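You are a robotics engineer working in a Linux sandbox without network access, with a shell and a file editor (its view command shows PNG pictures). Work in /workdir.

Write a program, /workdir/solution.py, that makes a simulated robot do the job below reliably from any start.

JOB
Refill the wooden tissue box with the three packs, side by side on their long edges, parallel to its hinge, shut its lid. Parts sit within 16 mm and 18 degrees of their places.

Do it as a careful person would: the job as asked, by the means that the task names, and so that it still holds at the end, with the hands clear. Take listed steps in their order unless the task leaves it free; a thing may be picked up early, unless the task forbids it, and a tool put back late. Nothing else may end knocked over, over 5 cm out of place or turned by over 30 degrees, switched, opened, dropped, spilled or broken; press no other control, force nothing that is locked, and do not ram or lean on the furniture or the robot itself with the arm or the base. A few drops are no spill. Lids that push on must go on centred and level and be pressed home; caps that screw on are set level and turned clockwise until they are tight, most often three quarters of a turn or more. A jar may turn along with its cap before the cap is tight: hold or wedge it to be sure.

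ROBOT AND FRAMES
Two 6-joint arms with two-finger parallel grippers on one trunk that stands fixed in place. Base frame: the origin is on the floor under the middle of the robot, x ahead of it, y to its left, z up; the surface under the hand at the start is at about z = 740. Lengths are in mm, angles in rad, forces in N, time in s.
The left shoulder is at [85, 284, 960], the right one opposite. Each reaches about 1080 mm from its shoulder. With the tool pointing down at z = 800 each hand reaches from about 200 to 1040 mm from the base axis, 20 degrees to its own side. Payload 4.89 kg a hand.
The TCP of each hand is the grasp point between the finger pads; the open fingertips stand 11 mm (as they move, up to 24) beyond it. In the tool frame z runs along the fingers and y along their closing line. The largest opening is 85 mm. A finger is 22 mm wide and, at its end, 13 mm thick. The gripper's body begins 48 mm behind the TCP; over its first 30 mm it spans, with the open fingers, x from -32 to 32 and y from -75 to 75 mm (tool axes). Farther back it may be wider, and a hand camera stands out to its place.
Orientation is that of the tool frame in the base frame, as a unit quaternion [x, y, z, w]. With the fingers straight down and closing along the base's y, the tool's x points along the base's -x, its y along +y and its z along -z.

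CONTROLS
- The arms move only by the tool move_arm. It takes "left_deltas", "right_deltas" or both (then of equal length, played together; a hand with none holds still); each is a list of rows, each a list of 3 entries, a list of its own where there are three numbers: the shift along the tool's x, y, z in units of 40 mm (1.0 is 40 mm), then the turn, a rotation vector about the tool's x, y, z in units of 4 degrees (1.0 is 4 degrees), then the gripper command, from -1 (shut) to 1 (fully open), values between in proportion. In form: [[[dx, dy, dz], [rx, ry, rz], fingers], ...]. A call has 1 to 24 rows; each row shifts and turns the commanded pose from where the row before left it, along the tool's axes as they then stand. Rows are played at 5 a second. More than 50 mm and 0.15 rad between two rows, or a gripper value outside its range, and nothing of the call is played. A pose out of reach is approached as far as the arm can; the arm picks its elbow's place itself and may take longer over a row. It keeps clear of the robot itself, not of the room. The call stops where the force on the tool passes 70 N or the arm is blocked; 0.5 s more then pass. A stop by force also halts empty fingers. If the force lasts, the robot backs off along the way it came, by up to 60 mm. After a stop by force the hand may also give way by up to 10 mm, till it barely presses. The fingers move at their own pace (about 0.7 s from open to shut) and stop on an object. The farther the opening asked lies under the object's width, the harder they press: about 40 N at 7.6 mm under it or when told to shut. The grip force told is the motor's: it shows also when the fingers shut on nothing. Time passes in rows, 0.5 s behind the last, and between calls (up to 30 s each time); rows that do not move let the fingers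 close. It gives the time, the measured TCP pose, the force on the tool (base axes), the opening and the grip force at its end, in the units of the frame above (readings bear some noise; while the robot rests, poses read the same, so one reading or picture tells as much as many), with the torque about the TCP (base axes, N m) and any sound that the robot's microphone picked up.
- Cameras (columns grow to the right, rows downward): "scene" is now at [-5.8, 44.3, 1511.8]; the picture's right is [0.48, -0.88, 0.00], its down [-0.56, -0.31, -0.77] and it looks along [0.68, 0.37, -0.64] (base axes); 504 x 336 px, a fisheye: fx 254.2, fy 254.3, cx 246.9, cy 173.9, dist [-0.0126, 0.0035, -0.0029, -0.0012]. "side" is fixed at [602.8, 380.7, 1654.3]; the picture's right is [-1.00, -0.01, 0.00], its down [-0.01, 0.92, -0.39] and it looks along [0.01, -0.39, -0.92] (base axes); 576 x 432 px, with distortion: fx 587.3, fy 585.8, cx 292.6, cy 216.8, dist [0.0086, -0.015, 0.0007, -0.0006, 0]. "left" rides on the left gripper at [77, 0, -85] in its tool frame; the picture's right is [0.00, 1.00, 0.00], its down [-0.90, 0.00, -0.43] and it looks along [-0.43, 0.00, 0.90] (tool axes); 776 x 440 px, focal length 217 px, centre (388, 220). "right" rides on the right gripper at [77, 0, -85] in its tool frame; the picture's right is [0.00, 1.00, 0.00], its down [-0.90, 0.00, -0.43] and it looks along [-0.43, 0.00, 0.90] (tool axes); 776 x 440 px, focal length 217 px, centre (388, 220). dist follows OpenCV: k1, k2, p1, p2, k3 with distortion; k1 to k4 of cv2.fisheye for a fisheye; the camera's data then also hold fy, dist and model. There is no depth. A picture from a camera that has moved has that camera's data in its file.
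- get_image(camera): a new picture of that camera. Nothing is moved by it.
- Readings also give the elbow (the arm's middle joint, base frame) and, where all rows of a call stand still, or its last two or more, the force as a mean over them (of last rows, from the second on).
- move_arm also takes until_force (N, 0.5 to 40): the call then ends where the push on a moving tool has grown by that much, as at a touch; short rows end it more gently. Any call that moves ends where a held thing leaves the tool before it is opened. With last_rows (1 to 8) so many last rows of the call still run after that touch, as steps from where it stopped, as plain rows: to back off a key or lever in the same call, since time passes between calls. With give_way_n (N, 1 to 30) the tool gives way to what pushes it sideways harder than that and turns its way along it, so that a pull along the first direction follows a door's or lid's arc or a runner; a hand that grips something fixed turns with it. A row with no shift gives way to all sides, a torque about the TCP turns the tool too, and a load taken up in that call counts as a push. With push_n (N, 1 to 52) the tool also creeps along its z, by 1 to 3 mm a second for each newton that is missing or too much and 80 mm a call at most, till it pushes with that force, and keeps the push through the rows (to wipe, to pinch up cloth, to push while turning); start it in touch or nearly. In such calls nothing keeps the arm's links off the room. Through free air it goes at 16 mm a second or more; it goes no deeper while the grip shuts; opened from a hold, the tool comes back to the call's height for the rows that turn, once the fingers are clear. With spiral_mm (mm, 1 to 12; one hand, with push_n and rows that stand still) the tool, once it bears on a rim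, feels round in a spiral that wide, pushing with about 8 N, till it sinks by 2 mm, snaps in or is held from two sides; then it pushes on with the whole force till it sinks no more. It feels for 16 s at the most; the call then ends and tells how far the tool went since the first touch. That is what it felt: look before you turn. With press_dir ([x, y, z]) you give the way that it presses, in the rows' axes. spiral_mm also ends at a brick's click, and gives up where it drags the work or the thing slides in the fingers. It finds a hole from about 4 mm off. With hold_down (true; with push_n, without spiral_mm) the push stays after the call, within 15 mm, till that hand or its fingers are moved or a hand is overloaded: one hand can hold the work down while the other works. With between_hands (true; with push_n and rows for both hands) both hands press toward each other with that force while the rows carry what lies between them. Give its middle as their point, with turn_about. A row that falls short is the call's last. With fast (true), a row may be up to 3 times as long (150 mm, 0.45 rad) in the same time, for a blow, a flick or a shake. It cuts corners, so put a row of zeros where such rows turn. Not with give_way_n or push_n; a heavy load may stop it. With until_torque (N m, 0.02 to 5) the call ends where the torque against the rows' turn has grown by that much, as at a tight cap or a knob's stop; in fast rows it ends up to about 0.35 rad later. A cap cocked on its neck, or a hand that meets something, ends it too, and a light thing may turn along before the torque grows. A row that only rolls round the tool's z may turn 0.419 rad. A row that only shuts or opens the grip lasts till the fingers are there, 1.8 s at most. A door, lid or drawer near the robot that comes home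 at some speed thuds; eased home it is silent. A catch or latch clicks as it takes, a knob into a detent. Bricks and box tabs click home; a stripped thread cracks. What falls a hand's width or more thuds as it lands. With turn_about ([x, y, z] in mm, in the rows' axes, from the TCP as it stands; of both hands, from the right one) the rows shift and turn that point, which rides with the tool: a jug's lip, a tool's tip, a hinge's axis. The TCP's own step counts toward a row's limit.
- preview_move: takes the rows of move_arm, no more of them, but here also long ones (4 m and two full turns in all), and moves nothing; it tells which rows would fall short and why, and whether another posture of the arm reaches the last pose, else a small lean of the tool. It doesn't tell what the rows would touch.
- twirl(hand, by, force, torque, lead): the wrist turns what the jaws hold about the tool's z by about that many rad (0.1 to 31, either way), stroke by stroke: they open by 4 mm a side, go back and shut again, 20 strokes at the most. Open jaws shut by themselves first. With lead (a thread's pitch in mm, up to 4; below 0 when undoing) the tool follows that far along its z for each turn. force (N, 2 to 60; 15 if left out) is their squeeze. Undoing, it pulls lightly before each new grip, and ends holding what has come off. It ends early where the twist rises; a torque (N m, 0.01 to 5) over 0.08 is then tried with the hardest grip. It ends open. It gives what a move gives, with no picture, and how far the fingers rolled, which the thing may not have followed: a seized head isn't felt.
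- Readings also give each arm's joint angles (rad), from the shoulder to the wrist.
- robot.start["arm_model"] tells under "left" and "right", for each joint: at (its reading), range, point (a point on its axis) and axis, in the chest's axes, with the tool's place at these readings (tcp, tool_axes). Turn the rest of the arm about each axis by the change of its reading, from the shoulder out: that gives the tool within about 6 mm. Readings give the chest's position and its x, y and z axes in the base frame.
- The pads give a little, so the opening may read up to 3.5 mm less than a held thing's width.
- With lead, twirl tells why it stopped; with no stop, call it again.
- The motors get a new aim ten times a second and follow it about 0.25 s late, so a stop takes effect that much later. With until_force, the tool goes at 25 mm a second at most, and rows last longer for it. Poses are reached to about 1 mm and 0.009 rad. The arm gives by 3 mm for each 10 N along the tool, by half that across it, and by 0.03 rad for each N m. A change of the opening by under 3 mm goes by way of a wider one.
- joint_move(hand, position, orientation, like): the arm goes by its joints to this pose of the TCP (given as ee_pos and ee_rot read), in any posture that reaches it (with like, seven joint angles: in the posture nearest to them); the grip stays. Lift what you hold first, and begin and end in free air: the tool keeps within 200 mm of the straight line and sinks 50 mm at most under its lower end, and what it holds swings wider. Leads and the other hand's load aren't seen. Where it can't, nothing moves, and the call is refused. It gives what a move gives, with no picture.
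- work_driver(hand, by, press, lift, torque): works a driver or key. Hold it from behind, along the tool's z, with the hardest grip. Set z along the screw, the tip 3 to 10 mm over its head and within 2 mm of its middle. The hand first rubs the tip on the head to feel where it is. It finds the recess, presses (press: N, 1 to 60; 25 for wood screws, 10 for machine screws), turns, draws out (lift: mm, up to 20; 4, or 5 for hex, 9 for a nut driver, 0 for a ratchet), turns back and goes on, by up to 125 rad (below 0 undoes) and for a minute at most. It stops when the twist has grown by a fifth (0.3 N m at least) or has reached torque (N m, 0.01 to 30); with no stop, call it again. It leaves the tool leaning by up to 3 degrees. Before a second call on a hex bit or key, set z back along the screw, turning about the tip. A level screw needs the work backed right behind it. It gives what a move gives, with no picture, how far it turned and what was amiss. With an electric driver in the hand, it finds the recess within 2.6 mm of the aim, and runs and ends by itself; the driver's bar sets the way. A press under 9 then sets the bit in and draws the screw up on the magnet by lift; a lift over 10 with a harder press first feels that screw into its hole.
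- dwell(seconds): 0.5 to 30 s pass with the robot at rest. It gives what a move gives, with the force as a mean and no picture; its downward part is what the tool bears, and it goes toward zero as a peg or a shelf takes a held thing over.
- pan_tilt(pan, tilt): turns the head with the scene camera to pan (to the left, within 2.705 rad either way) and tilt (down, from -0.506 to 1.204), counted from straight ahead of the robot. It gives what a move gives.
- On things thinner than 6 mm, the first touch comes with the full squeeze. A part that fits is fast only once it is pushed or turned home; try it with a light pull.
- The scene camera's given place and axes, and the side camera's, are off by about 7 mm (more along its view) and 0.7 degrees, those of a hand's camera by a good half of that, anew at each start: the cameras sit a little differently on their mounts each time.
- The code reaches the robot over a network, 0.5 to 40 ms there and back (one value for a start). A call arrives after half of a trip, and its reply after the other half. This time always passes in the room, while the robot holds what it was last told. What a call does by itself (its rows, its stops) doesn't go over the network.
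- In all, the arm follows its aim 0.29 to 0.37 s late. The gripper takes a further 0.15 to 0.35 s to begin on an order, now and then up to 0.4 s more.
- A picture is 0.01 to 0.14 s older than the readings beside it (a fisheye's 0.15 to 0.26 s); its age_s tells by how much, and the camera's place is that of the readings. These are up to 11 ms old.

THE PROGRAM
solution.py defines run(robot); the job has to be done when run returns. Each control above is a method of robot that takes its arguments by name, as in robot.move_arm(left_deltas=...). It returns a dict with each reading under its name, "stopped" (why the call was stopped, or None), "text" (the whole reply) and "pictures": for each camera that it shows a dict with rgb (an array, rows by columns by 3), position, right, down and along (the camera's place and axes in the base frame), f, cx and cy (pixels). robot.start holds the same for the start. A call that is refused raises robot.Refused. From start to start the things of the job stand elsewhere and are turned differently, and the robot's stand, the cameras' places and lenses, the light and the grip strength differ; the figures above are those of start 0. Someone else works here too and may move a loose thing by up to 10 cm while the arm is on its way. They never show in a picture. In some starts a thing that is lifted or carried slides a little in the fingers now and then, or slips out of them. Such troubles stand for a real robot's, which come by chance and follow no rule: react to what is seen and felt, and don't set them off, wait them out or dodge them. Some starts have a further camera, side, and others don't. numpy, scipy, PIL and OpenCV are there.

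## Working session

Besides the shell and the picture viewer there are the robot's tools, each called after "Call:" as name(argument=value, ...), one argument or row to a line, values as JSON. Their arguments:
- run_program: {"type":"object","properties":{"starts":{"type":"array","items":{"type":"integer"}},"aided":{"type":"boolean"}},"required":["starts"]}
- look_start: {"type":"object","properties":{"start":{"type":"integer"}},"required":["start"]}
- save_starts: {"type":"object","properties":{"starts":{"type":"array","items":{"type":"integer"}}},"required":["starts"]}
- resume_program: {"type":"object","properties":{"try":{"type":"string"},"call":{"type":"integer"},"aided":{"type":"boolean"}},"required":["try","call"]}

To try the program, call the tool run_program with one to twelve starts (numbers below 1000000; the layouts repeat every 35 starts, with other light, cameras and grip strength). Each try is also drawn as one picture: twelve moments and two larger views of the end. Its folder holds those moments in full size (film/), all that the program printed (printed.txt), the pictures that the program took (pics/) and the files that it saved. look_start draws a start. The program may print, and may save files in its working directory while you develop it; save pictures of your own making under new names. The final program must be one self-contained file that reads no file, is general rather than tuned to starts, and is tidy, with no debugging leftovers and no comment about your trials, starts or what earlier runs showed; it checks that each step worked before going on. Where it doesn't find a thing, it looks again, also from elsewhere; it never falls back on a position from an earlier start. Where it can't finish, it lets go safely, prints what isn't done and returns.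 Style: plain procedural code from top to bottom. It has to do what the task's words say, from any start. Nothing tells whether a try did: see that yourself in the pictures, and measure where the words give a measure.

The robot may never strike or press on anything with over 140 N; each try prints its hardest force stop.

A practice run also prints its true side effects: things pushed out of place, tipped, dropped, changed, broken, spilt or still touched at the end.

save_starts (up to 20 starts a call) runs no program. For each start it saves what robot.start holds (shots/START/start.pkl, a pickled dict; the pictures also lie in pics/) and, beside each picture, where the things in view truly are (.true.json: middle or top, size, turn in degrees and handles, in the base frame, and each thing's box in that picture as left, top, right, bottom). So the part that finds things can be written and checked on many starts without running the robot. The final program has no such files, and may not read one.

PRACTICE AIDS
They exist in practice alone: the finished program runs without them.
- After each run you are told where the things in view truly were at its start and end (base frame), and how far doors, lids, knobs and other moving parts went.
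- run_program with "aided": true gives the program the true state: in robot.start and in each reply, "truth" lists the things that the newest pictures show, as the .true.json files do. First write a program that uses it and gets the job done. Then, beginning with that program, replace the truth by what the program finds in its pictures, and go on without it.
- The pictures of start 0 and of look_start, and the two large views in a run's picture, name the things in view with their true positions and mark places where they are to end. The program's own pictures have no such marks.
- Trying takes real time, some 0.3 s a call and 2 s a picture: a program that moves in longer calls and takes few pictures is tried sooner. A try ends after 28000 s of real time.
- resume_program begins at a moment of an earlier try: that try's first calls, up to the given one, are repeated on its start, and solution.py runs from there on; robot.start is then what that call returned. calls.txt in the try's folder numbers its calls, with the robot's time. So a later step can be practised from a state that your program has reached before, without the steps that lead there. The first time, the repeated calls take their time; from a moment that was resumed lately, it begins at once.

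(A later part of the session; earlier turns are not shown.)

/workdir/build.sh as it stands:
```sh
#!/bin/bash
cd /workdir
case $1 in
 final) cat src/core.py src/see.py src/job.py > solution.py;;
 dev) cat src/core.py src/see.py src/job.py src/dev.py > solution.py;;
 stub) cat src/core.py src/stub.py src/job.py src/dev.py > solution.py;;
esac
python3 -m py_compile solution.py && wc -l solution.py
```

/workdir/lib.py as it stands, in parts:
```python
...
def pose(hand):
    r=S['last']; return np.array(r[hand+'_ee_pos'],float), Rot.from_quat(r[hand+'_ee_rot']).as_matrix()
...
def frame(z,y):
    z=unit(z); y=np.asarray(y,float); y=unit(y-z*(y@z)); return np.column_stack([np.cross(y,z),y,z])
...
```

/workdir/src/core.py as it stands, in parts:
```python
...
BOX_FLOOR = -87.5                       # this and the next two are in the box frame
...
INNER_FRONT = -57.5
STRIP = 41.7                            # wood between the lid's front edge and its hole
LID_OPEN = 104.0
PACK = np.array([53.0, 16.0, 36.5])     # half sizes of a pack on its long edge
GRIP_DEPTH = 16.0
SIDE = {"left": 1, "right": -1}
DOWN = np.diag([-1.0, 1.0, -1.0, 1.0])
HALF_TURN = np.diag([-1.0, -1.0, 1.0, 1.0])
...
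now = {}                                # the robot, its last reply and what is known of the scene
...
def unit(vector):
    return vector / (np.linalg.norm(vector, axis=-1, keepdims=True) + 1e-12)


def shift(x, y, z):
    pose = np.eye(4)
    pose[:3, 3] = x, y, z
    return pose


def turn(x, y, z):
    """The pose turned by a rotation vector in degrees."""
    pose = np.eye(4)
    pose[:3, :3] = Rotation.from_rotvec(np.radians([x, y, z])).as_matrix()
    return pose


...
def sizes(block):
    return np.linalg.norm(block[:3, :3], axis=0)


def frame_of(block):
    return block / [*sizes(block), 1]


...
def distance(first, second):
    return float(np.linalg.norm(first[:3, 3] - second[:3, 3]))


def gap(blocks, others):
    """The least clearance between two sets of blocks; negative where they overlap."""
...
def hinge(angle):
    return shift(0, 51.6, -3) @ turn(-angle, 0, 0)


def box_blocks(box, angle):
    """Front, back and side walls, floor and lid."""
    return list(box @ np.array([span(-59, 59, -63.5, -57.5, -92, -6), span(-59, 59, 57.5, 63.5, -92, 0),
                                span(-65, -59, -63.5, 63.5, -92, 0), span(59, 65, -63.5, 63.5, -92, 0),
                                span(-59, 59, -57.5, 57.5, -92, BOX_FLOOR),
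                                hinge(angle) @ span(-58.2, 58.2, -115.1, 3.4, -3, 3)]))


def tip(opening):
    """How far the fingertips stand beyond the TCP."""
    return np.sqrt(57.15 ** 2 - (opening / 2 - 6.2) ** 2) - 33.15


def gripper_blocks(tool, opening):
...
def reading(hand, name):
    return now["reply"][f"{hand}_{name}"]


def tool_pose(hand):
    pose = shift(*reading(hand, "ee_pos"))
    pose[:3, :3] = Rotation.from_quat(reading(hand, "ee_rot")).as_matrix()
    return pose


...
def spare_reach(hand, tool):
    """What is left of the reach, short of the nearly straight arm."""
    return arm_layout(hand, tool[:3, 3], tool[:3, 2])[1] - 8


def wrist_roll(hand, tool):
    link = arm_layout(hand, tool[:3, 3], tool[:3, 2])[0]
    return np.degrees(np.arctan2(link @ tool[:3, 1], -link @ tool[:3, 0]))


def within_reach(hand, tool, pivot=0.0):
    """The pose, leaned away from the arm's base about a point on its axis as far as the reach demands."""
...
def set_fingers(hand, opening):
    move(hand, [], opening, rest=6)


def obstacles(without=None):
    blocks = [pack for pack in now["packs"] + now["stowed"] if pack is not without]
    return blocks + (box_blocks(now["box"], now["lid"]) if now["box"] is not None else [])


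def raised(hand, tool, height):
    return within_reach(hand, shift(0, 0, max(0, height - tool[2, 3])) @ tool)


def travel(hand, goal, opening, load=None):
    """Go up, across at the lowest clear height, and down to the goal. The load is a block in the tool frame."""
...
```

```bash
cd /workdir; cat > src/job.py <<'E'


# ---------------------------------------------------------------- the lid

def at_lid_edge(angle, lean, opening, depth, inward=0.0):
    """Tool pose in the box frame: the front pad at the lid's front edge, its tip that deep beyond it."""
    corner = hinge(angle) @ [0, -115.1, -3, 1]
    return (shift(*corner[:3]) @ shift(0, inward, 0) @ turn(-lean, 0, 0) @ DOWN
            @ shift(0, opening / 2, depth - tip(opening)))


def lid_tool(hand, *edge):
    """The same pose in the base frame, the hand the way round that suits its wrist."""
    flip = HALF_TURN if abs(wrist_roll(hand, now["box"] @ DOWN)) > 90 else np.eye(4)
    return within_reach(hand, now["box"] @ at_lid_edge(*edge) @ flip, pivot=5)


def in_box(middle, bottom, lean):
    """Pack pose in the box frame, tipped toward the front about its lower front edge."""
    return shift(0, middle - PACK[1], bottom) @ turn(lean, 0, 0) @ shift(0, PACK[1], PACK[2])


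def reach_at_box(hand, box, hold):
    """The spare reach over all poses in which a pack goes in; hold is the tool in the pack's frame."""
    poses = in_box(-34, 8, 0), in_box(-18, 8, 0), in_box(6, BOX_FLOOR, 12), in_box(4, -70, 9)
    return min(spare_reach(hand, box @ pose @ hold) for pose in poses)


def plain_reach(hand):
    return reach_at_box(hand, now["box"], shift(0, 0, PACK[2] - GRIP_DEPTH + tip(32)) @ DOWN)


def go_over_lid(hand):
    """Bring the open fingers over the shut lid and measure the box from there."""
    for _ in range(4):
        before = now["box"]
        travel(hand, lid_tool(hand, 0, 4, 56, -55, -7), 56)
        if not see_box(hand) and not survey():
            return False
        if distance(before, now["box"]) < 12 and before[:3, 0] @ now["box"][:3, 0] > 0.98:
            return True
    return False


def pinch_strip(hand, depth):
    """Pinch the strip before the hole, so lightly that it can swivel between the pads. Returns the opening."""
    move(hand, [lid_tool(hand, 0, 4, 56, -14, -7)], 56, step=15)
    if not move(hand, [lid_tool(hand, 0, 4, 56, depth, -7)], 56, step=5, until_force=4):
        return None
    opening = STRIP - 1.7
    for _ in range(5):
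        set_fingers(hand, opening)
        force = reading(hand, "gripper_force")
        if 3 <= force <= 7.5:
            return opening
        opening += np.clip((force - 5) / 4.6, -1, 2) * 0.7
    return opening if force > 2 else None


def let_go(hand, opening, lift=60):
    set_fingers(hand, opening)
    move(hand, [raised(hand, tool_pose(hand), tool_pose(hand)[2, 3] + lift)], opening, step=15)


def slide_box(hand, by):
    """Slide the shut box over the table by the strip of its lid."""
    if not go_over_lid(hand):
        return False
    opening = pinch_strip(hand, 3)
    if opening is not None:
        set_fingers(hand, STRIP - 4)
        move(hand, [shift(*by) @ tool_pose(hand)], STRIP - 4, step=4)
        now["box"] = shift(*by) @ now["box"]
    let_go(hand, 56)
    return opening is not None


def raise_lid(hand):
    """Lift the shut lid by its strip, then push it on with the front finger."""
    if not go_over_lid(hand):
        return
    opening = pinch_strip(hand, 18)
    if opening is None:
        return let_go(hand, 56)
    angle = 0
    while angle < 60:
        arc = range(angle + 3, 64, 3)
        way = [lid_tool(hand, a, 4, 41, 18, np.clip((a - 20) * 0.15, 0, 3)) for a in arc]
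        if move(hand, way, opening, rest=0):
            break
        if "left the tool" not in now["reply"]["stopped"]:
            return let_go(hand, 56)
        angle = min(zip(arc, way), key=lambda item: distance(item[1], tool_pose(hand)))[0]
    move(hand, [lid_tool(hand, 63, 4, 20, 18, 3)], 20, rest=3)
    move(hand, [lid_tool(hand, a, 2, 20, 14, 3) for a in np.linspace(66, 102, 13)], 20)
    now["lid"] = 100.0
    let_go(hand, 26, 40)


def push_lid_back(hand):
    """Push the standing lid on to its stop."""
    angle = now["lid"]
    travel(hand, lid_tool(hand, angle, 0, 40, -25, -16), 40)
    if move(hand, [lid_tool(hand, angle, 0, 40, 14, -16)], 40, step=6, until_force=3):
        move(hand, [lid_tool(hand, a, 0, 40, 14, -2) for a in np.linspace(angle, LID_OPEN, 6)], 40, step=5)
        move(hand, [lid_tool(hand, LID_OPEN, 0, 40, 14, -10)], 40, step=5)
    let_go(hand, 40, 40)


def inspect_box(hand):
    """Look down into the box. Returns whether it was seen."""
    travel(hand, lid_tool(hand, 0, 0, 60, -130, -25), 60)
    return see_box(hand) or survey()


def open_lid(hand):
    for _ in range(6):
        if now["lid"] > 99:
            return True
        if now["lid"] < 60:
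            raise_lid(hand)
        else:
            push_lid_back(hand)
        inspect_box(hand)
    return now["lid"] > 99


def lower_lid(hand):
    """Draw the lid over by its top edge and let it down against the front finger."""
    angle = now["lid"]
    travel(hand, lid_tool(hand, angle, 0, 26, -25, -10), 26)
    if move(hand, [lid_tool(hand, angle, 0, 26, 16, -10)], 26, step=6, until_force=3):
        move(hand, [lid_tool(hand, a, 0, 26, 17, -10 + (angle - a) / 4) for a in np.linspace(angle, 74, 12)], 26)
        move(hand, [lid_tool(hand, 66, 0, 56, 15, 0)], 56, step=6)
        arc = [(a, np.interp(a, [10, 25, 60], [0, -6, 0]), 56, np.interp(a, [0, 20, 60], [3, 9, 14]),
                np.interp(a, [0, 16, 30], [9, 2, 1])) for a in [*range(62, 20, -4), *np.linspace(20, 0, 13)]]
        move(hand, [lid_tool(hand, *edge) for edge in arc], 56, rest=5)
        move(hand, [now["box"] @ shift(0, -5, 0) @ np.linalg.inv(now["box"]) @ tool_pose(hand)], 56, step=2)
        now["lid"] = 0.0
    let_go(hand, 56)


def shut_lid(hand):
    for _ in range(3):
        if now["lid"] > 60:
            lower_lid(hand)
        if inspect_box(hand) and now["lid"] < 3:
            return True
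    return False


# ---------------------------------------------------------------- the packs

def grasp_on(pack, offset, pitch, roll, depth):
    """Tool pose that grips the pack across its y, from above."""
    half = sizes(pack)
    back = tip(2 * half[1]) - depth + 8 * abs(np.sin(np.radians(pitch)))
    return frame_of(pack) @ shift(offset, 0, half[2]) @ turn(roll, 0, 0) @ turn(0, pitch, 0) @ shift(0, 0, back) @ DOWN


def best_turn(hand, pack_pose, hold):
    """The pack looks alike after a half turn: the hold, of these two, that suits the arm at this pose."""
    def trouble(option):
        tool = pack_pose @ option
        return abs(wrist_roll(hand, tool)) / 10 + 100 * (abs(wrist_roll(hand, tool)) > 160) \
            + 20 * max(0, -reach_at_box(hand, now["box"], option))
    return min((hold, HALF_TURN @ hold), key=trouble)


def plan_grasp(hand, pack, for_box):
    """The cheapest clear grasp as (cost, tool, opening), or None. For the box it must also allow stowing."""
    others = obstacles(without=pack)
    width = 2 * sizes(pack)[1]
    options = sorted((abs(offset) / 8 + abs(pitch) / 4 + abs(roll) / 3, offset, pitch, roll) for offset, pitch, roll
                     in itertools.product((0, -15, 15, -30, 30), range(-30, 31, 6), range(-24, 25, 6)))
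    best = None
    for cost, offset, pitch, roll in options:
        if best and cost >= best[0]:
            break
        tool = grasp_on(pack, offset, pitch, roll, GRIP_DEPTH + abs(roll) / 4)
        if spare_reach(hand, shift(0, 0, 20) @ tool) < 0:
            continue
        if for_box:
            hold = np.linalg.inv(frame_of(pack)) @ grasp_on(pack, offset, pitch, 0, GRIP_DEPTH)
            if abs(pitch) > 18 or max(reach_at_box(hand, now["box"], h) for h in (hold, HALF_TURN @ hold)) < -4:
                continue
        for flip, extra in itertools.product((np.eye(4), HALF_TURN), (28, 18, 10)):
            opening = min(85, width + extra)
            wrist = abs(wrist_roll(hand, tool @ flip))
            room = min(gap(gripper_blocks(pose @ flip, opening), others) for pose in (tool, raised(hand, tool, 890)))
            total = cost + wrist / 60 + (28 - extra) / 6 + 4 * max(0, 4 - room)
            if wrist < 160 and room > -6 and (best is None or total < best[0]):
                best = total, tool @ flip, opening
    return best


def holding(hand, width):
    return abs(reading(hand, "opening") - width) < 5 and reading(hand, "gripper_force") > 8


def pick(hand, pack, for_box):
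    """Grip the pack and lift it. Returns it as a block in the tool frame, or None."""
    seen = False
    for _ in range(5):
        plan = plan_grasp(hand, pack, for_box)
        if plan is None:
            return None
        _, tool, opening = plan
        above = within_reach(hand, tool @ shift(0, 0, -65))
        if seen and distance(above, tool_pose(hand)) < 25 and above[:3, 1] @ tool_pose(hand)[:3, 1] > 0.97:
            break
        travel(hand, above, opening)
        pack, seen = see_pack(hand, pack), True
        if pack is None:
            return None
    else:
        return None
    width = 2 * sizes(pack)[1]
    move(hand, [tool @ shift(0, 0, -32)], opening, step=15)
    if move(hand, [tool], opening, step=5, until_force=5):
        set_fingers(hand, width - 7)
        if holding(hand, width):
            now["packs"] = [other for other in now["packs"] if other is not pack]
            load = np.linalg.inv(tool_pose(hand)) @ pack
            move(hand, [raised(hand, tool_pose(hand), tool[2, 3] + 95)], width - 7, step=20)
            return see_load(hand, load) if holding(hand, width) else None
    let_go(hand, opening)
    return None


def lowest(pack_pose, hold, others):
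    """The tool pose with the pack sunk from there until the fingers come near something or it meets the floor."""
    while (pack_pose @ [0, -PACK[1], -PACK[2], 1])[2] > BOX_FLOOR - 2 \
            and gap(gripper_blocks(shift(0, 0, -1) @ pack_pose @ hold, 38), others) > 1.5:
        pack_pose = shift(0, 0, -1) @ pack_pose
    return pack_pose @ hold


def stow(hand, load):
    """Put the held pack in at the front and move it toward the hinge, as far as its turn asks."""
    count = len(now["stowed"])
    free_to = min([(pack @ [0, 0, 0, 1])[1] - np.abs(pack[1, :3]).sum() for pack in now["stowed"]], default=20)
    entry = (INNER_FRONT + free_to) / 2
    for _ in range(5):
        before = now["box"]
        hold = best_turn(hand, now["box"], np.linalg.inv(frame_of(load)))
        travel(hand, within_reach(hand, now["box"] @ in_box(entry, 20, 0) @ hold, 60), 25, load)
        if not holding(hand, 32):
            return False
        load = see_load(hand, load)
        if not see_box(hand, load):
            find_box(hand, load)
        if distance(before, now["box"]) > 12 or before[:3, 0] @ now["box"][:3, 0] < 0.98:
            continue
        hold = best_turn(hand, now["box"], np.linalg.inv(frame_of(load)))
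        others = box_blocks(np.eye(4), now["lid"])[:4] + now["stowed"]
        move(hand, [now["box"] @ in_box(entry, 8, 0) @ hold], 25, step=10)
        inside = lowest(in_box(entry, -30, 0), hold, others) if count else in_box(entry, -30, 0) @ hold
        if move(hand, [now["box"] @ inside], 25, step=5, until_force=4) or distance(
                tool_pose(hand), now["box"] @ inside) < 6:
            break
        move(hand, [raised(hand, tool_pose(hand), now["box"][2, 3] + 100)], 25, step=15)
    else:
        return False
    if count == 0:
        move(hand, [now["box"] @ in_box(6, -62, 12) @ hold], 25, step=8)
        move(hand, [now["box"] @ lowest(in_box(6, -62, 12), hold, others)], 25, step=4, until_force=3)
    elif count == 1:
        pushed = others[:4] + [in_box(20, BOX_FLOOR, 0) @ np.diag([*PACK * [1, 2, 1], 1])]
        way = [lowest(in_box(middle, -40, lean), hold, pushed) for middle, lean in ((-24, 3), (-12, 7), (4, 9))]
        move(hand, [now["box"] @ pose for pose in way], 25, step=4, until_force=6)
    let_go(hand, 42, 70)
    return True


def refill(hand):
    for _ in range(12):
        if len(now["stowed"]) == 3:
            return True
        if not open_lid(hand):
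            return False
        if not now["packs"]:
            survey()
        plans = [(plan[0], i) for i, pack in enumerate(now["packs"]) if (plan := plan_grasp(hand, pack, True))]
        if not plans:
            print("no plan")
            return False
        load = pick(hand, now["packs"][min(plans)[1]], True)
        if load is not None and stow(hand, load):
            inspect_box(hand)
        else:
            let_go(hand, 60)
            survey()
    return len(now["stowed"]) == 3


def park(hand):
    travel(hand, shift(520, 520 * SIDE[hand], 1030) @ DOWN, 85)


def run(robot):
    now.update(robot=robot, reply=robot.start, box=None, lid=0.0, packs=[], stowed=[], mount={})
    for hand in SIDE:
        calibrate(hand)
    if not survey():
        return print("Not done: the tissue box was not found.")
    hand = max(SIDE, key=lambda h: plain_reach(h) + 30 * (h == "right"))
    park(*set(SIDE) - {hand})
    pull = np.array([*unit([60, 420 * SIDE[hand]] - now["box"][:2, 3]), 0]) * max(0, -plain_reach(hand))
    if pull.any():
        slide_box(hand, pull)
    refill(hand)
    shut_lid(hand)
    park(hand)
E
cat > src/stub.py <<'E'

import pickle
def true_things(things):
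    box=None;lid=None;packs=[]
    for t in things:
        if t['name']=='wooden tissue box': box=shift(*t['centre'][:2],832)@turn(0,0,t['yaw'])
        if t['name']=='tissue box lid': lid=t['now']
        if t['name']=='tissue pack': packs.append(shift(*t['centre'])@turn(0,0,t['yaw'])@np.diag([*np.array(t['size'])/2,1]))
    return box,lid,packs
def snap(hand,tag,load=None):
    r=now['robot'].get_image(camera=hand)
    now['n']=now.get('n',0)+1
    pickle.dump(dict(pic=r['pictures'][hand],truth=r['truth'],hand=hand,tool=tool_pose(hand),opening=reading(hand,'opening'),tag=tag,load=load),open(f'v{now["n"]:03d}_{tag}.pkl','wb'))
    return true_things(r['truth'])
def calibrate(hand): snap(hand,'cal')
def setbox(box,lid,packs):
    if box is None: return False
    now['box']=box
    if lid is not None: now['lid']=lid
    now['stowed']=[np.linalg.inv(box)@p for p in packs if distance(p,box@shift(0,0,-50))<60 and p[2,3]<830]
    return True
def survey():
    P=[]
    for h in SIDE:
        move(h,[raised(h,tool_pose(h),1030)],85)
    for h,y in (('left',230),('right',-150)):
        travel(h,shift(780,y,1030)@DOWN,85)
    for h in SIDE:
        b,l,ps=snap(h,'survey');setbox(b,l,ps)
        P+=[p for p in ps if all(distance(p,q)>5 for q in P)]
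    now['packs']=[p for p in P if distance(p,now['box'])>90]
    if now.get('surveyed'): park('left' if plain_reach('left')<plain_reach('right')+30 else 'right')
    now['surveyed']=1
    return True
def see_box(hand,load=None):
    st=now['stowed']
    ok=setbox(*snap(hand,'box',load))
    if load is not None: now['stowed']=st
    return ok
find_box=see_box
def see_pack(hand,pack):
    b,l,ps=snap(hand,'pack')
    ps=[p for p in ps if all(distance(p,q)>5 for q in now['packs'] if q is not pack) and distance(p,now['box'])>90]
    if not ps: return None
    p=min(ps,key=lambda p:distance(p,pack))
    if distance(p,pack)>3: print('PACK MOVED',distance(p,pack))
    now['packs']=[p if q is pack else q for q in now['packs']]
    return p
def see_load(hand,load):
    b,l,ps=snap(hand,'load',load)
    p=min(ps,key=lambda p:distance(p,tool_pose(hand)));c=(np.linalg.inv(tool_pose(hand))@p)[:3,3]
    ax=load[:3,0].copy();ax[1]=0;ax=unit(ax);up=np.cross(ax,[0,1,0])
    if up[2]>0: ax,up=-ax,-up
    print('   load',np.round(c,1),'was',np.round(load[:3,3],1))
    L=shift(c[0],0,c[2]);L[:3,:3]=np.column_stack([ax,[0,1,0],up])*sizes(load)
    return L
E
cat > src/dev.py <<'E'


def _brief(things):
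    out='';box=None
    for t in things:
        if t['name']=='wooden tissue box':
            out+=f" box{t['centre']} {t['yaw']:.0f} t{t['tilt']}";box=shift(*t['centre'][:2],832)@turn(0,0,t['yaw']);yaw=t['yaw']
        if t['name']=='tissue box lid': out+=f" lid {t['now']}"
    for t in things:
        if t['name']=='tissue pack':
            c=None if box is None else (np.linalg.inv(box)@[*t['centre'],1])[:3]
            if c is not None and max(abs(c[:2]))<70: out+=f" in({c[0]:.0f},{c[1]:.0f},{t['centre'][2]:.0f},{(t['yaw']-yaw+90)%180-90:.0f},t{t['tilt']})"
            else: out+=f" p({t['centre'][0]:.0f},{t['centre'][1]:.0f},{t['centre'][2]:.0f},{t['yaw']:.0f},t{t['tilt']})"
    return out
_move=move
def move(hand,goals,opening,*a,**k):
    import sys
    ok=_move(hand,goals,opening,*a,**k)
    r=now['reply'];p=tool_pose(hand)
    f=sys._getframe(1);name=f.f_code.co_name
    if name in('travel','set_fingers','let_go'): name=f.f_back.f_code.co_name+'.'+name
    err=distance(p,goals[-1]) if len(goals) else 0
    print(f"{r['time']:6.1f} {hand[0]} {name:24s} {np.round(p[:3,3]).astype(int)} e{err:.1f} o{reading(hand,'opening')}/{reading(hand,'gripper_force')} F{np.linalg.norm(reading(hand,'contact_force')):.1f}"+_brief(r.get('truth',[])),'' if ok else 'STOP '+r['stopped'][:70],r.get('heard',''))
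    return ok
E
./build.sh stub
```

```text
612 solution.py
```

Call:
run_program(
  starts=[0],
  aided=true,
)

```text
start 0: the program ran to its end; ended at 104 s after 64 calls; force stops 0; side effects: none; picture: runs/013_start0/film.png
truly, at the start (base frame, mm): wooden tissue box middle [707.0, -25.0, 786.0], turned -32.0 degrees; tissue pack middle [607.0, 205.0, 776.0], turned 100.0 degrees; tissue pack middle [768.0, 177.0, 780.0], turned -85.0 degrees; tissue pack middle [834.0, 184.0, 780.0], turned -85.0 degrees; tissue box lid middle [704.0, -29.0, 829.0], turned to -0.0 degrees (shut 0.0, open 104.0); red checked tea towel middle [740.0, 538.0, 759.0]; yellow dish cloth middle [796.0, -414.0, 762.0]; blue stock tray middle [768.0, 177.0, 748.0], turned -85.0 degrees; bamboo linen crate middle [800.0, -440.0, 765.0], turned -90.0 degrees
truly, at the end (base frame, mm): wooden tissue box middle [756.0, 73.0, 798.0], turned -26.0 degrees; tissue pack middle [607.0, 205.0, 776.0], turned 100.0 degrees; tissue pack middle [792.0, 192.0, 780.0], turned -63.0 degrees; tissue pack middle [841.0, 185.0, 780.0], turned -79.0 degrees; red checked tea towel middle [740.0, 538.0, 759.0]; yellow dish cloth middle [796.0, -414.0, 762.0]; bamboo linen crate middle [800.0, -440.0, 765.0], turned -90.0 degrees
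truly, parts that move: tissue box lid turns from 0 (shut) to 104 (open) degrees: -0 at the start, -0 to 10.3 on the way, -0 at the end
p(607,205,776,100,t0) p(792,192,780,-63,t0) p(841,185,780,-79,t0)  
  78.0 r pinch_strip              [738  37 858] e0.7 o56.5/0.0 F0.4 box[756.0, 73.0, 798.0] -27 t8 lid -0.0 p(607,205,776,100,t0) p(792,192,780,-63,t0) p(841,185,780,-79,t0)  
  80.2 r pinch_strip              [737  36 831] e5.2 o56.5/0.1 F0.3 box[756.0, 73.0, 798.0] -26 t8 lid -0.0 p(607,205,776,100,t0) p(792,192,780,-63,t0) p(841,185,780,-79,t0) STOP stopped in row 8 (right hand): the force on the tool changed by as muc 
  82.0 r let_go.set_fingers       [736  36 831] e0.0 o56.5/0.2 F1.1 box[756.0, 73.0, 798.0] -26 t8 lid -0.0 p(607,205,776,100,t0) p(792,192,780,-63,t0) p(841,185,780,-79,t0)  
  84.0 r raise_lid.let_go         [736  36 891] e0.1 o56.5/0.0 F0.8 box[756.0, 73.0, 798.0] -26 t8 lid -0.0 p(607,205,776,100,t0) p(792,192,780,-63,t0) p(841,185,780,-79,t0)  
  86.0 r inspect_box.travel       [729  21 974] e1.0 o60.4/0.0 F0.6 box[756.0, 73.0, 798.0] -26 t8 lid -0.0 p(607,205,776,100,t0) p(792,192,780,-63,t0) p(841,185,780,-79,t0)  
  88.1 r go_over_lid.travel       [740  40 897] e1.5 o56.3/0.0 F1.1 box[756.0, 73.0, 798.0] -26 t8 lid -0.0 p(607,205,776,100,t0) p(792,192,780,-63,t0) p(841,185,780,-79,t0)  
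  89.7 r pinch_strip              [739  38 858] e1.4 o56.3/0.0 F0.5 box[756.0, 73.0, 798.0] -26 t8 lid -0.0 p(607,205,776,100,t0) p(792,192,780,-63,t0) p(841,185,780,-79,t0)  
  91.9 r pinch_strip              [737  34 832] e5.9 o56.3/0.0 F1.0 box[757.0, 73.0, 798.0] -26 t8 lid -0.0 p(607,205,776,100,t0) p(792,192,780,-63,t0) p(841,185,780,-79,t0) STOP stopped in row 8 (right hand): the force on the tool changed by as muc 
  93.7 r let_go.set_fingers       [736  34 832] e0.0 o56.3/0.1 F0.9 box[756.0, 73.0, 798.0] -26 t8 lid -0.0 p(607,205,776,100,t0) p(792,192,780,-63,t0) p(841,185,780,-79,t0)  
  95.7 r raise_lid.let_go         [737  34 891] e1.1 o56.3/0.0 F0.9 box[756.0, 73.0, 798.0] -26 t8 lid -0.0 p(607,205,776,100,t0) p(792,192,780,-63,t0) p(841,185,780,-79,t0)  
  97.7 r inspect_box.travel       [730  20 975] e1.0 o60.5/0.1 F1.1 box[756.0, 73.0, 798.0] -26 t8 lid -0.0 p(607,205,776,100,t0) p(792,192,780,-63,t0) p(841,185,780,-79,t0)  
  99.4 r inspect_box.travel       [730  20 975] e0.9 o60.5/0.0 F0.7 box[756.0, 73.0, 798.0] -26 t8 lid -0.0 p(607,205,776,100,t0) p(792,192,780,-63,t0) p(841,185,780,-79,t0)  
 104.0 r park.travel              [ 521 -520 1031] e1.4 o85.0/0.0 F1.3 box[756.0, 73.0, 798.0] -26 t8 p(607,205,776,100,t0) p(792,192,780,-63,t0) p(841,185,780,-79,t0)
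```

```bash
cd /workdir; cut -c1-230 runs/013_start0/printed.txt | head -30
```

```text
   1.4 l survey                   [ 597  382 1082] e0.0 o85.1/0.0 F0.4 box[707.0, -25.0, 786.0] -32 t0 lid -0.0 p(607,205,776,100,t0) p(768,177,780,-85,t0) p(834,184,780,-85,t0)  
   2.6 r survey                   [ 593 -184 1034] e0.0 o84.8/0.1 F0.3 box[707.0, -25.0, 786.0] -32 t0 lid -0.0 p(607,205,776,100,t0) p(768,177,780,-85,t0) p(834,184,780,-85,t0)  
   5.4 l survey.travel            [ 779  233 1028] e3.2 o85.1/0.1 F0.9 box[707.0, -25.0, 786.0] -32 t0 lid -0.0 p(607,205,776,100,t0) p(768,177,780,-85,t0) p(834,184,780,-85,t0)  
   7.8 r survey.travel            [ 781 -149 1029] e1.3 o84.8/0.0 F0.8 box[707.0, -25.0, 786.0] -32 t0 lid -0.0 p(607,205,776,100,t0) p(768,177,780,-85,t0) p(834,184,780,-85,t0)  
  11.4 l park.travel              [ 521  517 1032] e4.2 o85.1/0.1 F1.0 box[707.0, -25.0, 786.0] -32 t0 lid -0.0 p(607,205,776,100,t0) p(768,177,780,-85,t0) p(834,184,780,-85,t0)  
  15.6 r go_over_lid.travel       [687 -57 901] e2.2 o56.2/0.0 F0.8 box[707.0, -25.0, 786.0] -32 t0 lid -0.0 p(607,205,776,100,t0) p(768,177,780,-85,t0) p(834,184,780,-85,t0)  
  17.2 r pinch_strip              [684 -61 857] e2.4 o56.2/0.0 F0.5 box[707.0, -25.0, 786.0] -32 t0 lid -0.0 p(607,205,776,100,t0) p(768,177,780,-85,t0) p(834,184,780,-85,t0)  
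  19.7 r pinch_strip              [686 -61 826] e1.5 o56.2/0.2 F0.8 box[707.0, -25.0, 786.0] -32 t0 lid -0.0 p(607,205,776,100,t0) p(768,177,780,-85,t0) p(834,184,780,-85,t0)  
  22.3 r pinch_strip.set_fingers  [686 -61 826] e0.0 o41.3/3.7 F0.7 box[708.0, -24.0, 786.0] -32 t0 lid -0.0 p(607,205,776,100,t0) p(768,177,780,-85,t0) p(834,184,780,-85,t0)  
  27.1 r raise_lid                [718  -8 933] e0.5 o41.8/5.0 F2.3 box[738.0, 27.0, 874.0] -32 t1 lid 10.3 p(607,205,776,100,t0) p(768,177,780,-85,t0) p(834,184,780,-85,t0)  
  28.5 r raise_lid                [712 -16 935] e0.8 o41.2/35.2 F3.9 box[733.0, 21.0, 878.0] -32 t1 lid 9.6 p(607,205,776,100,t0) p(768,177,780,-85,t0) p(834,184,780,-85,t0)  
  32.1 r raise_lid                [752  46 951] e1.6 o41.2/35.0 F3.2 box[774.0, 84.0, 896.0] -32 t2 lid 9.6 p(607,205,776,100,t0) p(768,177,780,-85,t0) p(834,184,780,-85,t0)  
  34.0 r let_go.set_fingers       [752  46 951] e0.0 o41.2/35.2 F2.9 box[774.0, 84.0, 896.0] -32 t2 lid 9.6 p(607,205,776,100,t0) p(768,177,780,-85,t0) p(834,184,780,-85,t0)  
  35.6 r raise_lid.let_go         [754  46 992] e2.0 o41.2/35.5 F3.1 box[776.0, 84.0, 936.0] -32 t2 lid 9.6 p(607,205,776,100,t0) p(768,177,780,-85,t0) p(834,184,780,-85,t0)  
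  38.2 r inspect_box.travel       [674 -73 975] e3.0 o60.2/0.1 F1.1 box[756.0, 73.0, 798.0] -27 t8 lid -0.0 p(607,205,776,100,t0) p(792,192,780,-63,t0) p(841,185,780,-79,t0)  thud
  41.0 r go_over_lid.travel       [741  39 900] e2.7 o56.5/0.0 F0.5 box[756.0, 73.0, 798.0] -27 t8 lid -0.0 p(607,205,776,100,t0) p(792,192,780,-63,t0) p(841,185,780,-79,t0)  
  42.7 r pinch_strip              [736  37 856] e2.6 o56.5/0.0 F0.9 box[756.0, 73.0, 798.0] -27 t8 lid -0.0 p(607,205,776,100,t0) p(792,192,780,-63,t0) p(841,185,780,-79,t0)  
  44.9 r pinch_strip              [737  35 831] e5.5 o56.5/1.1 F2.0 box[756.0, 73.0, 798.0] -27 t8 lid -0.0 p(607,205,776,100,t0) p(792,192,780,-63,t0) p(841,185,780,-79,t0) STOP stopped in row 8 (right hand): the force on the too
  46.7 r let_go.set_fingers       [737  35 831] e0.0 o56.5/1.0 F1.7 box[756.0, 73.0, 798.0] -27 t8 lid -0.0 p(607,205,776,100,t0) p(792,192,780,-63,t0) p(841,185,780,-79,t0)  
  48.7 r raise_lid.let_go         [736  34 891] e1.0 o56.5/0.0 F0.6 box[756.0, 73.0, 798.0] -27 t8 lid -0.0 p(607,205,776,100,t0) p(792,192,780,-63,t0) p(841,185,780,-79,t0)  
  50.7 r inspect_box.travel       [730  21 975] e1.0 o60.5/0.1 F0.8 box[756.0, 73.0, 798.0] -27 t8 lid -0.0 p(607,205,776,100,t0) p(792,192,780,-63,t0) p(841,185,780,-79,t0)  
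  52.8 r go_over_lid.travel       [738  40 897] e1.7 o56.3/0.1 F0.9 box[756.0, 73.0, 798.0] -27 t8 lid -0.0 p(607,205,776,100,t0) p(792,192,780,-63,t0) p(841,185,780,-79,t0)  
  54.4 r pinch_strip              [741  37 859] e3.2 o56.3/0.2 F1.2 box[756.0, 73.0, 798.0] -27 t8 lid -0.0 p(607,205,776,100,t0) p(792,192,780,-63,t0) p(841,185,780,-79,t0)  
  56.6 r pinch_strip              [736  35 831] e5.7 o56.3/0.2 F1.3 box[756.0, 73.0, 798.0] -27 t8 lid -0.0 p(607,205,776,100,t0) p(792,192,780,-63,t0) p(841,185,780,-79,t0) STOP stopped in row 8 (right hand): the force on the too
  58.4 r let_go.set_fingers       [736  35 831] e0.0 o56.3/0.0 F2.7 box[756.0, 73.0, 798.0] -27 t8 lid -0.0 p(607,205,776,100,t0) p(792,192,780,-63,t0) p(841,185,780,-79,t0)  
  60.5 r raise_lid.let_go         [735  36 891] e1.7 o56.3/0.0 F0.6 box[756.0, 73.0, 798.0] -27 t8 lid -0.0 p(607,205,776,100,t0) p(792,192,780,-63,t0) p(841,185,780,-79,t0)  
  62.5 r inspect_box.travel       [729  20 975] e1.2 o60.4/0.0 F0.2 box[756.0, 73.0, 798.0] -27 t8 lid -0.0 p(607,205,776,100,t0) p(792,192,780,-63,t0) p(841,185,780,-79,t0)  
  64.5 r go_over_lid.travel       [741  39 899] e2.3 o56.6/0.0 F0.8 box[756.0, 73.0, 798.0] -27 t8 lid -0.0 p(607,205,776,100,t0) p(792,192,780,-63,t0) p(841,185,780,-79,t0)  
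  66.2 r pinch_strip              [736  36 858] e1.7 o56.6/0.0 F1.1 box[756.0, 73.0, 798.0] -27 t8 lid -0.0 p(607,205,776,100,t0) p(792,192,780,-63,t0) p(841,185,780,-79,t0)  
  68.3 r pinch_strip              [738  37 831] e5.9 o56.6/0.5 F1.0 box[756.0, 73.0, 798.0] -27 t8 lid -0.0 p(607,205,776,100,t0) p(792,192,780,-63,t0) p(841,185,780,-79,t0) STOP stopped in row 8 (right hand): the force on the too
```

View /workdir/runs/013_start0/film.png

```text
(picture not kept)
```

```bash
cd /workdir; cat > exp.sh <<'E'
#!/bin/bash
cd /workdir; cat src/core.py src/stub.py src/job.py $1 > solution.py; python3 -m py_compile solution.py
E
chmod +x exp.sh; cat > e1.py <<'E'

def tr():
    T=now['reply']['truth'];b=[t for t in T if t['name']=='wooden tissue box'][0];l=[t for t in T if t['name']=='tissue box lid'][0]
    return b,l['now']
def sync():
    b,l=tr();now['box']=shift(*b['centre'][:2],832)@turn(0,0,b['yaw'])
def run(robot):
    now.update(robot=robot, reply=robot.start, box=None, lid=0.0, packs=[], stowed=[], mount={})
    H='right';snap(H,'x');sync();travel(H,lid_tool(H,0,4,56,-55,-7),56);snap(H,'x')
    for beta,d,F,step in ((4,10,2.5,3),(4,10,5,3),(8,12,2.5,3),(8,12,5,3),(8,12,7,3),(8,18,2.5,3),(8,18,5,3),(8,12,5,1),(12,18,3,3),(12,18,6,3),(8,12,1.2,3)):
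        sync()
        move(H,[lid_tool(H,0,beta,56,-14,-7)],56,step=15);move(H,[lid_tool(H,0,beta,56,d,-7)],56,step=8)
        o=41.7-(F+3.3)/4.6+.2;L=[]
        for k in range(8):
            set_fingers(H,o);f=reading(H,'gripper_force');L.append((round(o,2),reading(H,'opening'),f))
            if abs(f-F)<.8: break
            o+=np.clip((f-F)/4.6,-1,1)*.5+.011
        print('---',beta,d,F,step,L);sync()
        out='';a0=0
        for a in (6,12,18,24,30,36):
            ok=move(H,[lid_tool(H,t,beta,41,d,np.clip((t-20)*.15,0,3)) for t in np.arange(a0+step,a+.1,step)],o,rest=3);a0=a
            b,l=tr();mf=now['reply'].get(H+'_mean force',[0,0,9])
            out+=f" | {a}:{l:.0f} z{b['centre'][2]-786:.0f} t{b['tilt']} g{reading(H,'gripper_force')} Fz{mf[2]:.1f}{'' if ok else ' S'}"
            if b['tilt']>4 or b['centre'][2]>790 or l<a-9: break
        print(out)
        if l>a-9 and b['tilt']<=4 and b['centre'][2]<=790:
            move(H,[lid_tool(H,a,beta,56,d,2)],56,rest=4);o=56
            move(H,[lid_tool(H,t,beta,56,5,0) for t in np.arange(a-3,-.1,-3)],o)
        else: move(H,[lid_tool(H,t,beta,41,d,0) for t in np.arange(a-3,-.1,-3)],o)
        let_go(H,56,40)
E
./exp.sh e1.py
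```

```text
(no output)
```

Call:
run_program(
  starts=[0,4],
  aided=true,
)

```text
start 0: the program ran to its end; ended at 270 s after 146 calls; force stops 0; side effects: none; picture: runs/014_start0/film.png
truly, at the start (base frame, mm): wooden tissue box middle [707.0, -25.0, 786.0], turned -32.0 degrees; tissue pack middle [607.0, 205.0, 776.0], turned 100.0 degrees; tissue pack middle [768.0, 177.0, 780.0], turned -85.0 degrees; tissue pack middle [834.0, 184.0, 780.0], turned -85.0 degrees; tissue box lid middle [704.0, -29.0, 829.0], turned to -0.0 degrees (shut 0.0, open 104.0); red checked tea towel middle [740.0, 538.0, 759.0]; yellow dish cloth middle [796.0, -414.0, 762.0]; blue stock tray middle [768.0, 177.0, 748.0], turned -85.0 degrees; bamboo linen crate middle [800.0, -440.0, 765.0], turned -90.0 degrees
truly, at the end (base frame, mm): wooden tissue box middle [724.0, 24.0, 786.0], turned -23.0 degrees; tissue pack middle [607.0, 205.0, 776.0], turned 100.0 degrees; tissue pack middle [769.0, 189.0, 780.0], turned -89.0 degrees; tissue pack middle [835.0, 190.0, 780.0], turned -89.0 degrees; tissue box lid middle [722.0, 20.0, 829.0], turned to -0.0 degrees (shut 0.0, open 104.0); blue stock tray middle [769.0, 190.0, 748.0], turned -89.0 degrees; red checked tea towel middle [740.0, 538.0, 759.0]; yellow dish cloth middle [796.0, -414.0, 762.0]
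truly, parts that move: tissue box lid turns from 0 (shut) to 104 (open) degrees: -0 at the start, -0 to 38.3 on the way, -0 at the end
--- 4 10 2.5 3 [(40.64, 41.7, 4.4), (np.float64(40.86), 41.7, 4.4), (np.float64(41.07), 41.7, 5.0), (np.float64(41.36), 41.7, 4.0), (np.float64(41.53), 41.9, 0.0), (np.float64(41.27), 41.9, 0.1), (np.float64(41.02), 41.7, 1.4), (np.float64(40.91), 41.7, 2.2)]
 | 6:8 z0 t0 g0.8 Fz-0.4 | 12:15 z0 t0 g0.9 Fz-0.5 | 18:21 z0 t0 g0.4 Fz0.2 | 24:25 z0 t0 g0.3 Fz0.5 | 30:31 z0 t0 g0.4 Fz0.0 | 36:36 z0 t0 g0.3 Fz0.2
--- 4 10 5 3 [(40.1, 41.6, 5.0)]
 | 6:7 z0 t0 g4.2 Fz-1.0 S | 12:14 z0 t0 g3.6 Fz-1.2 | 18:19 z0 t0 g3.5 Fz9.0 S | 24:27 z0 t0 g0.4 Fz0.2 | 30:32 z0 t0 g0.0 Fz0.0 | 36:37 z0 t0 g0.9 Fz0.5
--- 8 12 2.5 3 [(40.64, 42.0, 2.0)]
 | 6:-0 z0 t0 g4.7 Fz0.2 | 12:6 z0 t0 g3.8 Fz-0.8 | 18:13 z0 t0 g4.6 Fz-0.9 | 24:-0 z0 t0 g0.0 Fz0.4 S
--- 8 12 5 3 [(40.1, 42.2, 5.7)]
 | 6:8 z0 t0 g4.0 Fz-0.4 | 12:14 z0 t0 g4.4 Fz-0.9 | 18:20 z0 t0 g4.0 Fz-1.0 | 24:27 z0 t0 g2.3 Fz-0.5 | 30:32 z0 t0 g0.2 Fz1.3 S | 36:38 z0 t0 g0.8 Fz0.4
--- 8 12 7 3 [(39.66, 41.2, 4.6), (np.float64(39.41), 41.2, 4.2), (np.float64(39.12), 41.2, 6.9)]
 | 6:8 z0 t0 g6.9 Fz-1.4 | 12:14 z4 t4 g6.9 Fz-1.7 | 18:21 z10 t10 g7.7 Fz-1.6
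--- 8 18 2.5 3 [(40.64, 41.6, 2.8)]
 | 6:6 z0 t0 g1.4 Fz-0.6 S | 12:14 z0 t0 g1.3 Fz-0.3 | 18:21 z0 t0 g0.8 Fz-0.0 | 24:26 z0 t0 g0.7 Fz0.2 | 30:31 z0 t0 g0.7 Fz0.2 | 36:35 z0 t0 g0.1 Fz0.3
--- 8 18 5 3 [(40.1, 41.5, 4.3)]
 | 6:6 z0 t0 g3.9 Fz-0.6 S | 12:14 z0 t0 g3.9 Fz-1.2 | 18:20 z0 t0 g3.5 Fz-0.9 | 24:27 z0 t0 g1.8 Fz-0.1 | 30:32 z0 t0 g0.6 Fz0.3 | 36:37 z0 t0 g0.1 Fz0.4
--- 8 12 5 1 [(40.1, 41.5, 5.6)]
 | 6:7 z0 t0 g4.4 Fz-0.3 | 12:9 z0 t0 g4.0 Fz9.0 S | 18:19 z0 t0 g4.8 Fz-0.9 | 24:26 z0 t0 g2.6 Fz-0.5 | 30:32 z0 t0 g0.0 Fz0.7 S | 36:37 z0 t0 g0.4 Fz0.3
--- 12 18 3 3 [(40.53, 41.3, 1.3), (np.float64(40.36), 41.3, 1.7), (np.float64(40.23), 41.3, 1.9), (np.float64(40.12), 41.3, 1.6), (np.float64(39.98), 41.3, 1.5), (np.float64(39.82), 41.3, 1.6), (np.float64(39.68), 41.3, 1.7), (np.float64(39.55), 41.3, 6.3)]
 | 6:8 z6 t5 g6.2 Fz-1.8
--- 12 18 6 3 [(39.88, 41.1, 6.0)]
 | 6:4 z3 t3 g5.5 Fz-1.8 | 12:13 z13 t13 g5.7 Fz-2.1
--- 8 12 1.2 3 [(40.92, 41.5, 2.9), (np.float64(41.12), 41.5, 2.7), (np.float64(41.29), 41.5, 2.8), (np.float64(41.48), 41.5, 2.8), (np.float64(41.66), 41.5, 2.9), (np.float64(41.86), 42.4, 0.1), (np.float64(41.75), 42.4, 0.1), (np.float64(41.64), 42.4, 0.0)]
 | 6:-0 z0 t0 g0.0 Fz-0.1 | 12:-0 z0 t0 g0.0 Fz0.1

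start 4: the program ran to its end; ended at 308 s after 167 calls; force stops 0; side effects: none; picture: runs/014_start4/film.png
truly, at the start (base frame, mm): wooden tissue box middle [736.0, -198.0, 786.0], turned -75.0 degrees; tissue pack middle [666.0, 145.0, 780.0], turned -82.0 degrees; tissue pack middle [754.0, 185.0, 780.0], turned -16.0 degrees; tissue pack middle [724.0, 27.0, 776.0], turned -5.0 degrees; tissue box lid middle [732.0, -199.0, 829.0], turned to -0.0 degrees (shut 0.0, open 104.0); blue stock tray middle [731.0, 154.0, 748.0], turned -82.0 degrees; red checked tea towel middle [740.0, 488.0, 759.0]
truly, at the end (base frame, mm): wooden tissue box middle [779.0, -169.0, 786.0], turned -69.0 degrees; tissue pack middle [666.0, 145.0, 780.0], turned -82.0 degrees; tissue pack middle [754.0, 185.0, 780.0], turned -16.0 degrees; tissue pack middle [724.0, 27.0, 776.0], turned -5.0 degrees; tissue box lid middle [775.0, -171.0, 829.0], turned to -0.0 degrees (shut 0.0, open 104.0); yellow dish cloth middle [796.0, -464.0, 762.0]; blue stock tray middle [731.0, 154.0, 748.0], turned -82.0 degrees; bamboo linen crate middle [800.0, -490.0, 765.0], turned -90.0 degrees; red checked tea towel middle [740.0, 488.0, 759.0]; brown parts board middle [815.0, -405.0, 528.0], turned -90.0 degrees
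truly, parts that move: tissue box lid turns from 0 (shut) to 104 (open) degrees: -0 at the start, -0 to 38 on the way, -0 at the end
64, 41.9, 2.6)]
 | 6:9 z0 t0 g1.5 Fz-0.1 | 12:15 z0 t0 g2.3 Fz-0.1 | 18:21 z0 t0 g1.2 Fz-0.0 | 24:27 z0 t0 g0.0 Fz0.2 | 30:31 z0 t0 g0.4 Fz0.2 | 36:36 z0 t0 g0.4 Fz0.4
--- 8 12 5 3 [(40.1, 41.7, 3.5), (np.float64(39.94), 41.7, 4.0), (np.float64(39.85), 41.7, 4.0), (np.float64(39.75), 41.7, 4.3)]
 | 6:10 z0 t0 g2.8 Fz-0.8 | 12:15 z0 t0 g3.6 Fz-0.2 | 18:21 z0 t0 g4.0 Fz-0.3 S | 24:27 z0 t0 g1.5 Fz0.1 | 30:33 z0 t0 g0.2 Fz0.1 | 36:38 z0 t0 g0.1 Fz0.1
--- 8 12 7 3 [(39.66, 41.4, 8.8), (np.float64(39.87), 41.4, 8.8), (np.float64(40.07), 41.3, 8.9), (np.float64(40.29), 42.1, 4.0), (np.float64(39.98), 41.1, 3.8), (np.float64(39.64), 41.1, 6.4)]
 | 6:9 z0 t0 g5.4 Fz-1.6 | 12:14 z2 t2 g6.5 Fz-1.8 | 18:20 z5 t4 g6.7 Fz-1.3
--- 8 18 2.5 3 [(40.64, 41.3, 0.6), (np.float64(40.44), 41.3, 1.0), (np.float64(40.29), 41.3, 1.1), (np.float64(40.15), 41.3, 0.9), (np.float64(39.99), 41.3, 1.1), (np.float64(39.85), 41.3, 1.7), (np.float64(39.77), 41.3, 1.0), (np.float64(39.62), 41.3, 7.3)]
 | 6:0 z0 t0 g5.2 Fz-0.1 | 12:6 z0 t0 g4.2 Fz-0.7 | 18:12 z0 t0 g4.7 Fz-1.1 | 24:18 z0 t0 g4.4 Fz-1.0 | 30:24 z0 t0 g2.2 Fz0.8 | 36:-0 z0 t0 g0.1 Fz9.0 S
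--- 8 18 5 3 [(40.1, 41.4, 5.3)]
 | 6:6 z0 t0 g4.2 Fz-0.7 | 12:10 z0 t0 g4.1 Fz9.0 S | 18:19 z0 t0 g3.7 Fz-0.6 | 24:25 z0 t0 g1.7 Fz-0.0 | 30:28 z0 t0 g1.7 Fz9.0 S | 36:36 z0 t0 g0.3 Fz0.1
--- 8 12 5 1 [(40.1, 41.5, 3.0), (np.float64(39.89), 41.5, 3.7), (np.float64(39.76), 41.5, 3.9), (np.float64(39.65), 41.5, 6.6), (np.float64(39.84), 41.5, 6.4), (np.float64(40.0), 41.5, 6.7), (np.float64(40.19), 41.5, 6.2), (np.float64(40.34), 41.5, 6.6)]
 | 6:0 z0 t0 g4.6 Fz-0.5 | 12:6 z0 t0 g4.5 Fz-0.7 | 18:13 z0 t0 g5.3 Fz-1.6 | 24:-0 z0 t0 g0.1 Fz9.0 S
--- 12 18 3 3 [(40.53, 45.0, 17.1), (np.float64(41.04), 45.0, 17.0), (np.float64(41.55), 45.0, 14.6), (np.float64(42.06), 45.0, 12.2), (np.float64(42.57), 45.0, 7.9), (np.float64(43.09), 45.0, 7.8), (np.float64(43.6), 44.7, 4.7), (np.float64(43.79), 44.7, 4.6)]
 | 6:-0 z0 t0 g0.0 Fz9.0 S | 12:1 z0 t0 g0.4 Fz-0.3
--- 12 18 6 3 [(39.88, 45.0, 17.5), (np.float64(40.39), 45.0, 17.2), (np.float64(40.9), 45.0, 17.1), (np.float64(41.41), 44.5, 11.6), (np.float64(41.92), 44.5, 8.3), (np.float64(42.18), 44.5, 8.0), (np.float64(42.41), 44.5, 8.5), (np.float64(42.69), 44.5, 8.6)]
 | 6:-0 z0 t0 g0.1 Fz0.1 | 12:-0 z0 t0 g0.0 Fz-0.2
--- 8 12 1.2 3 [(40.92, 41.4, 0.7)]
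 | 6:9 z0 t0 g0.5 Fz-0.1 | 12:14 z0 t0 g1.2 Fz-0.2 | 18:22 z0 t0 g0.2 Fz-0.1 | 24:25 z0 t0 g0.5 Fz0.0 | 30:30 z0 t0 g0.3 Fz0.5 | 36:34 z0 t0 g0.7 Fz0.5
```

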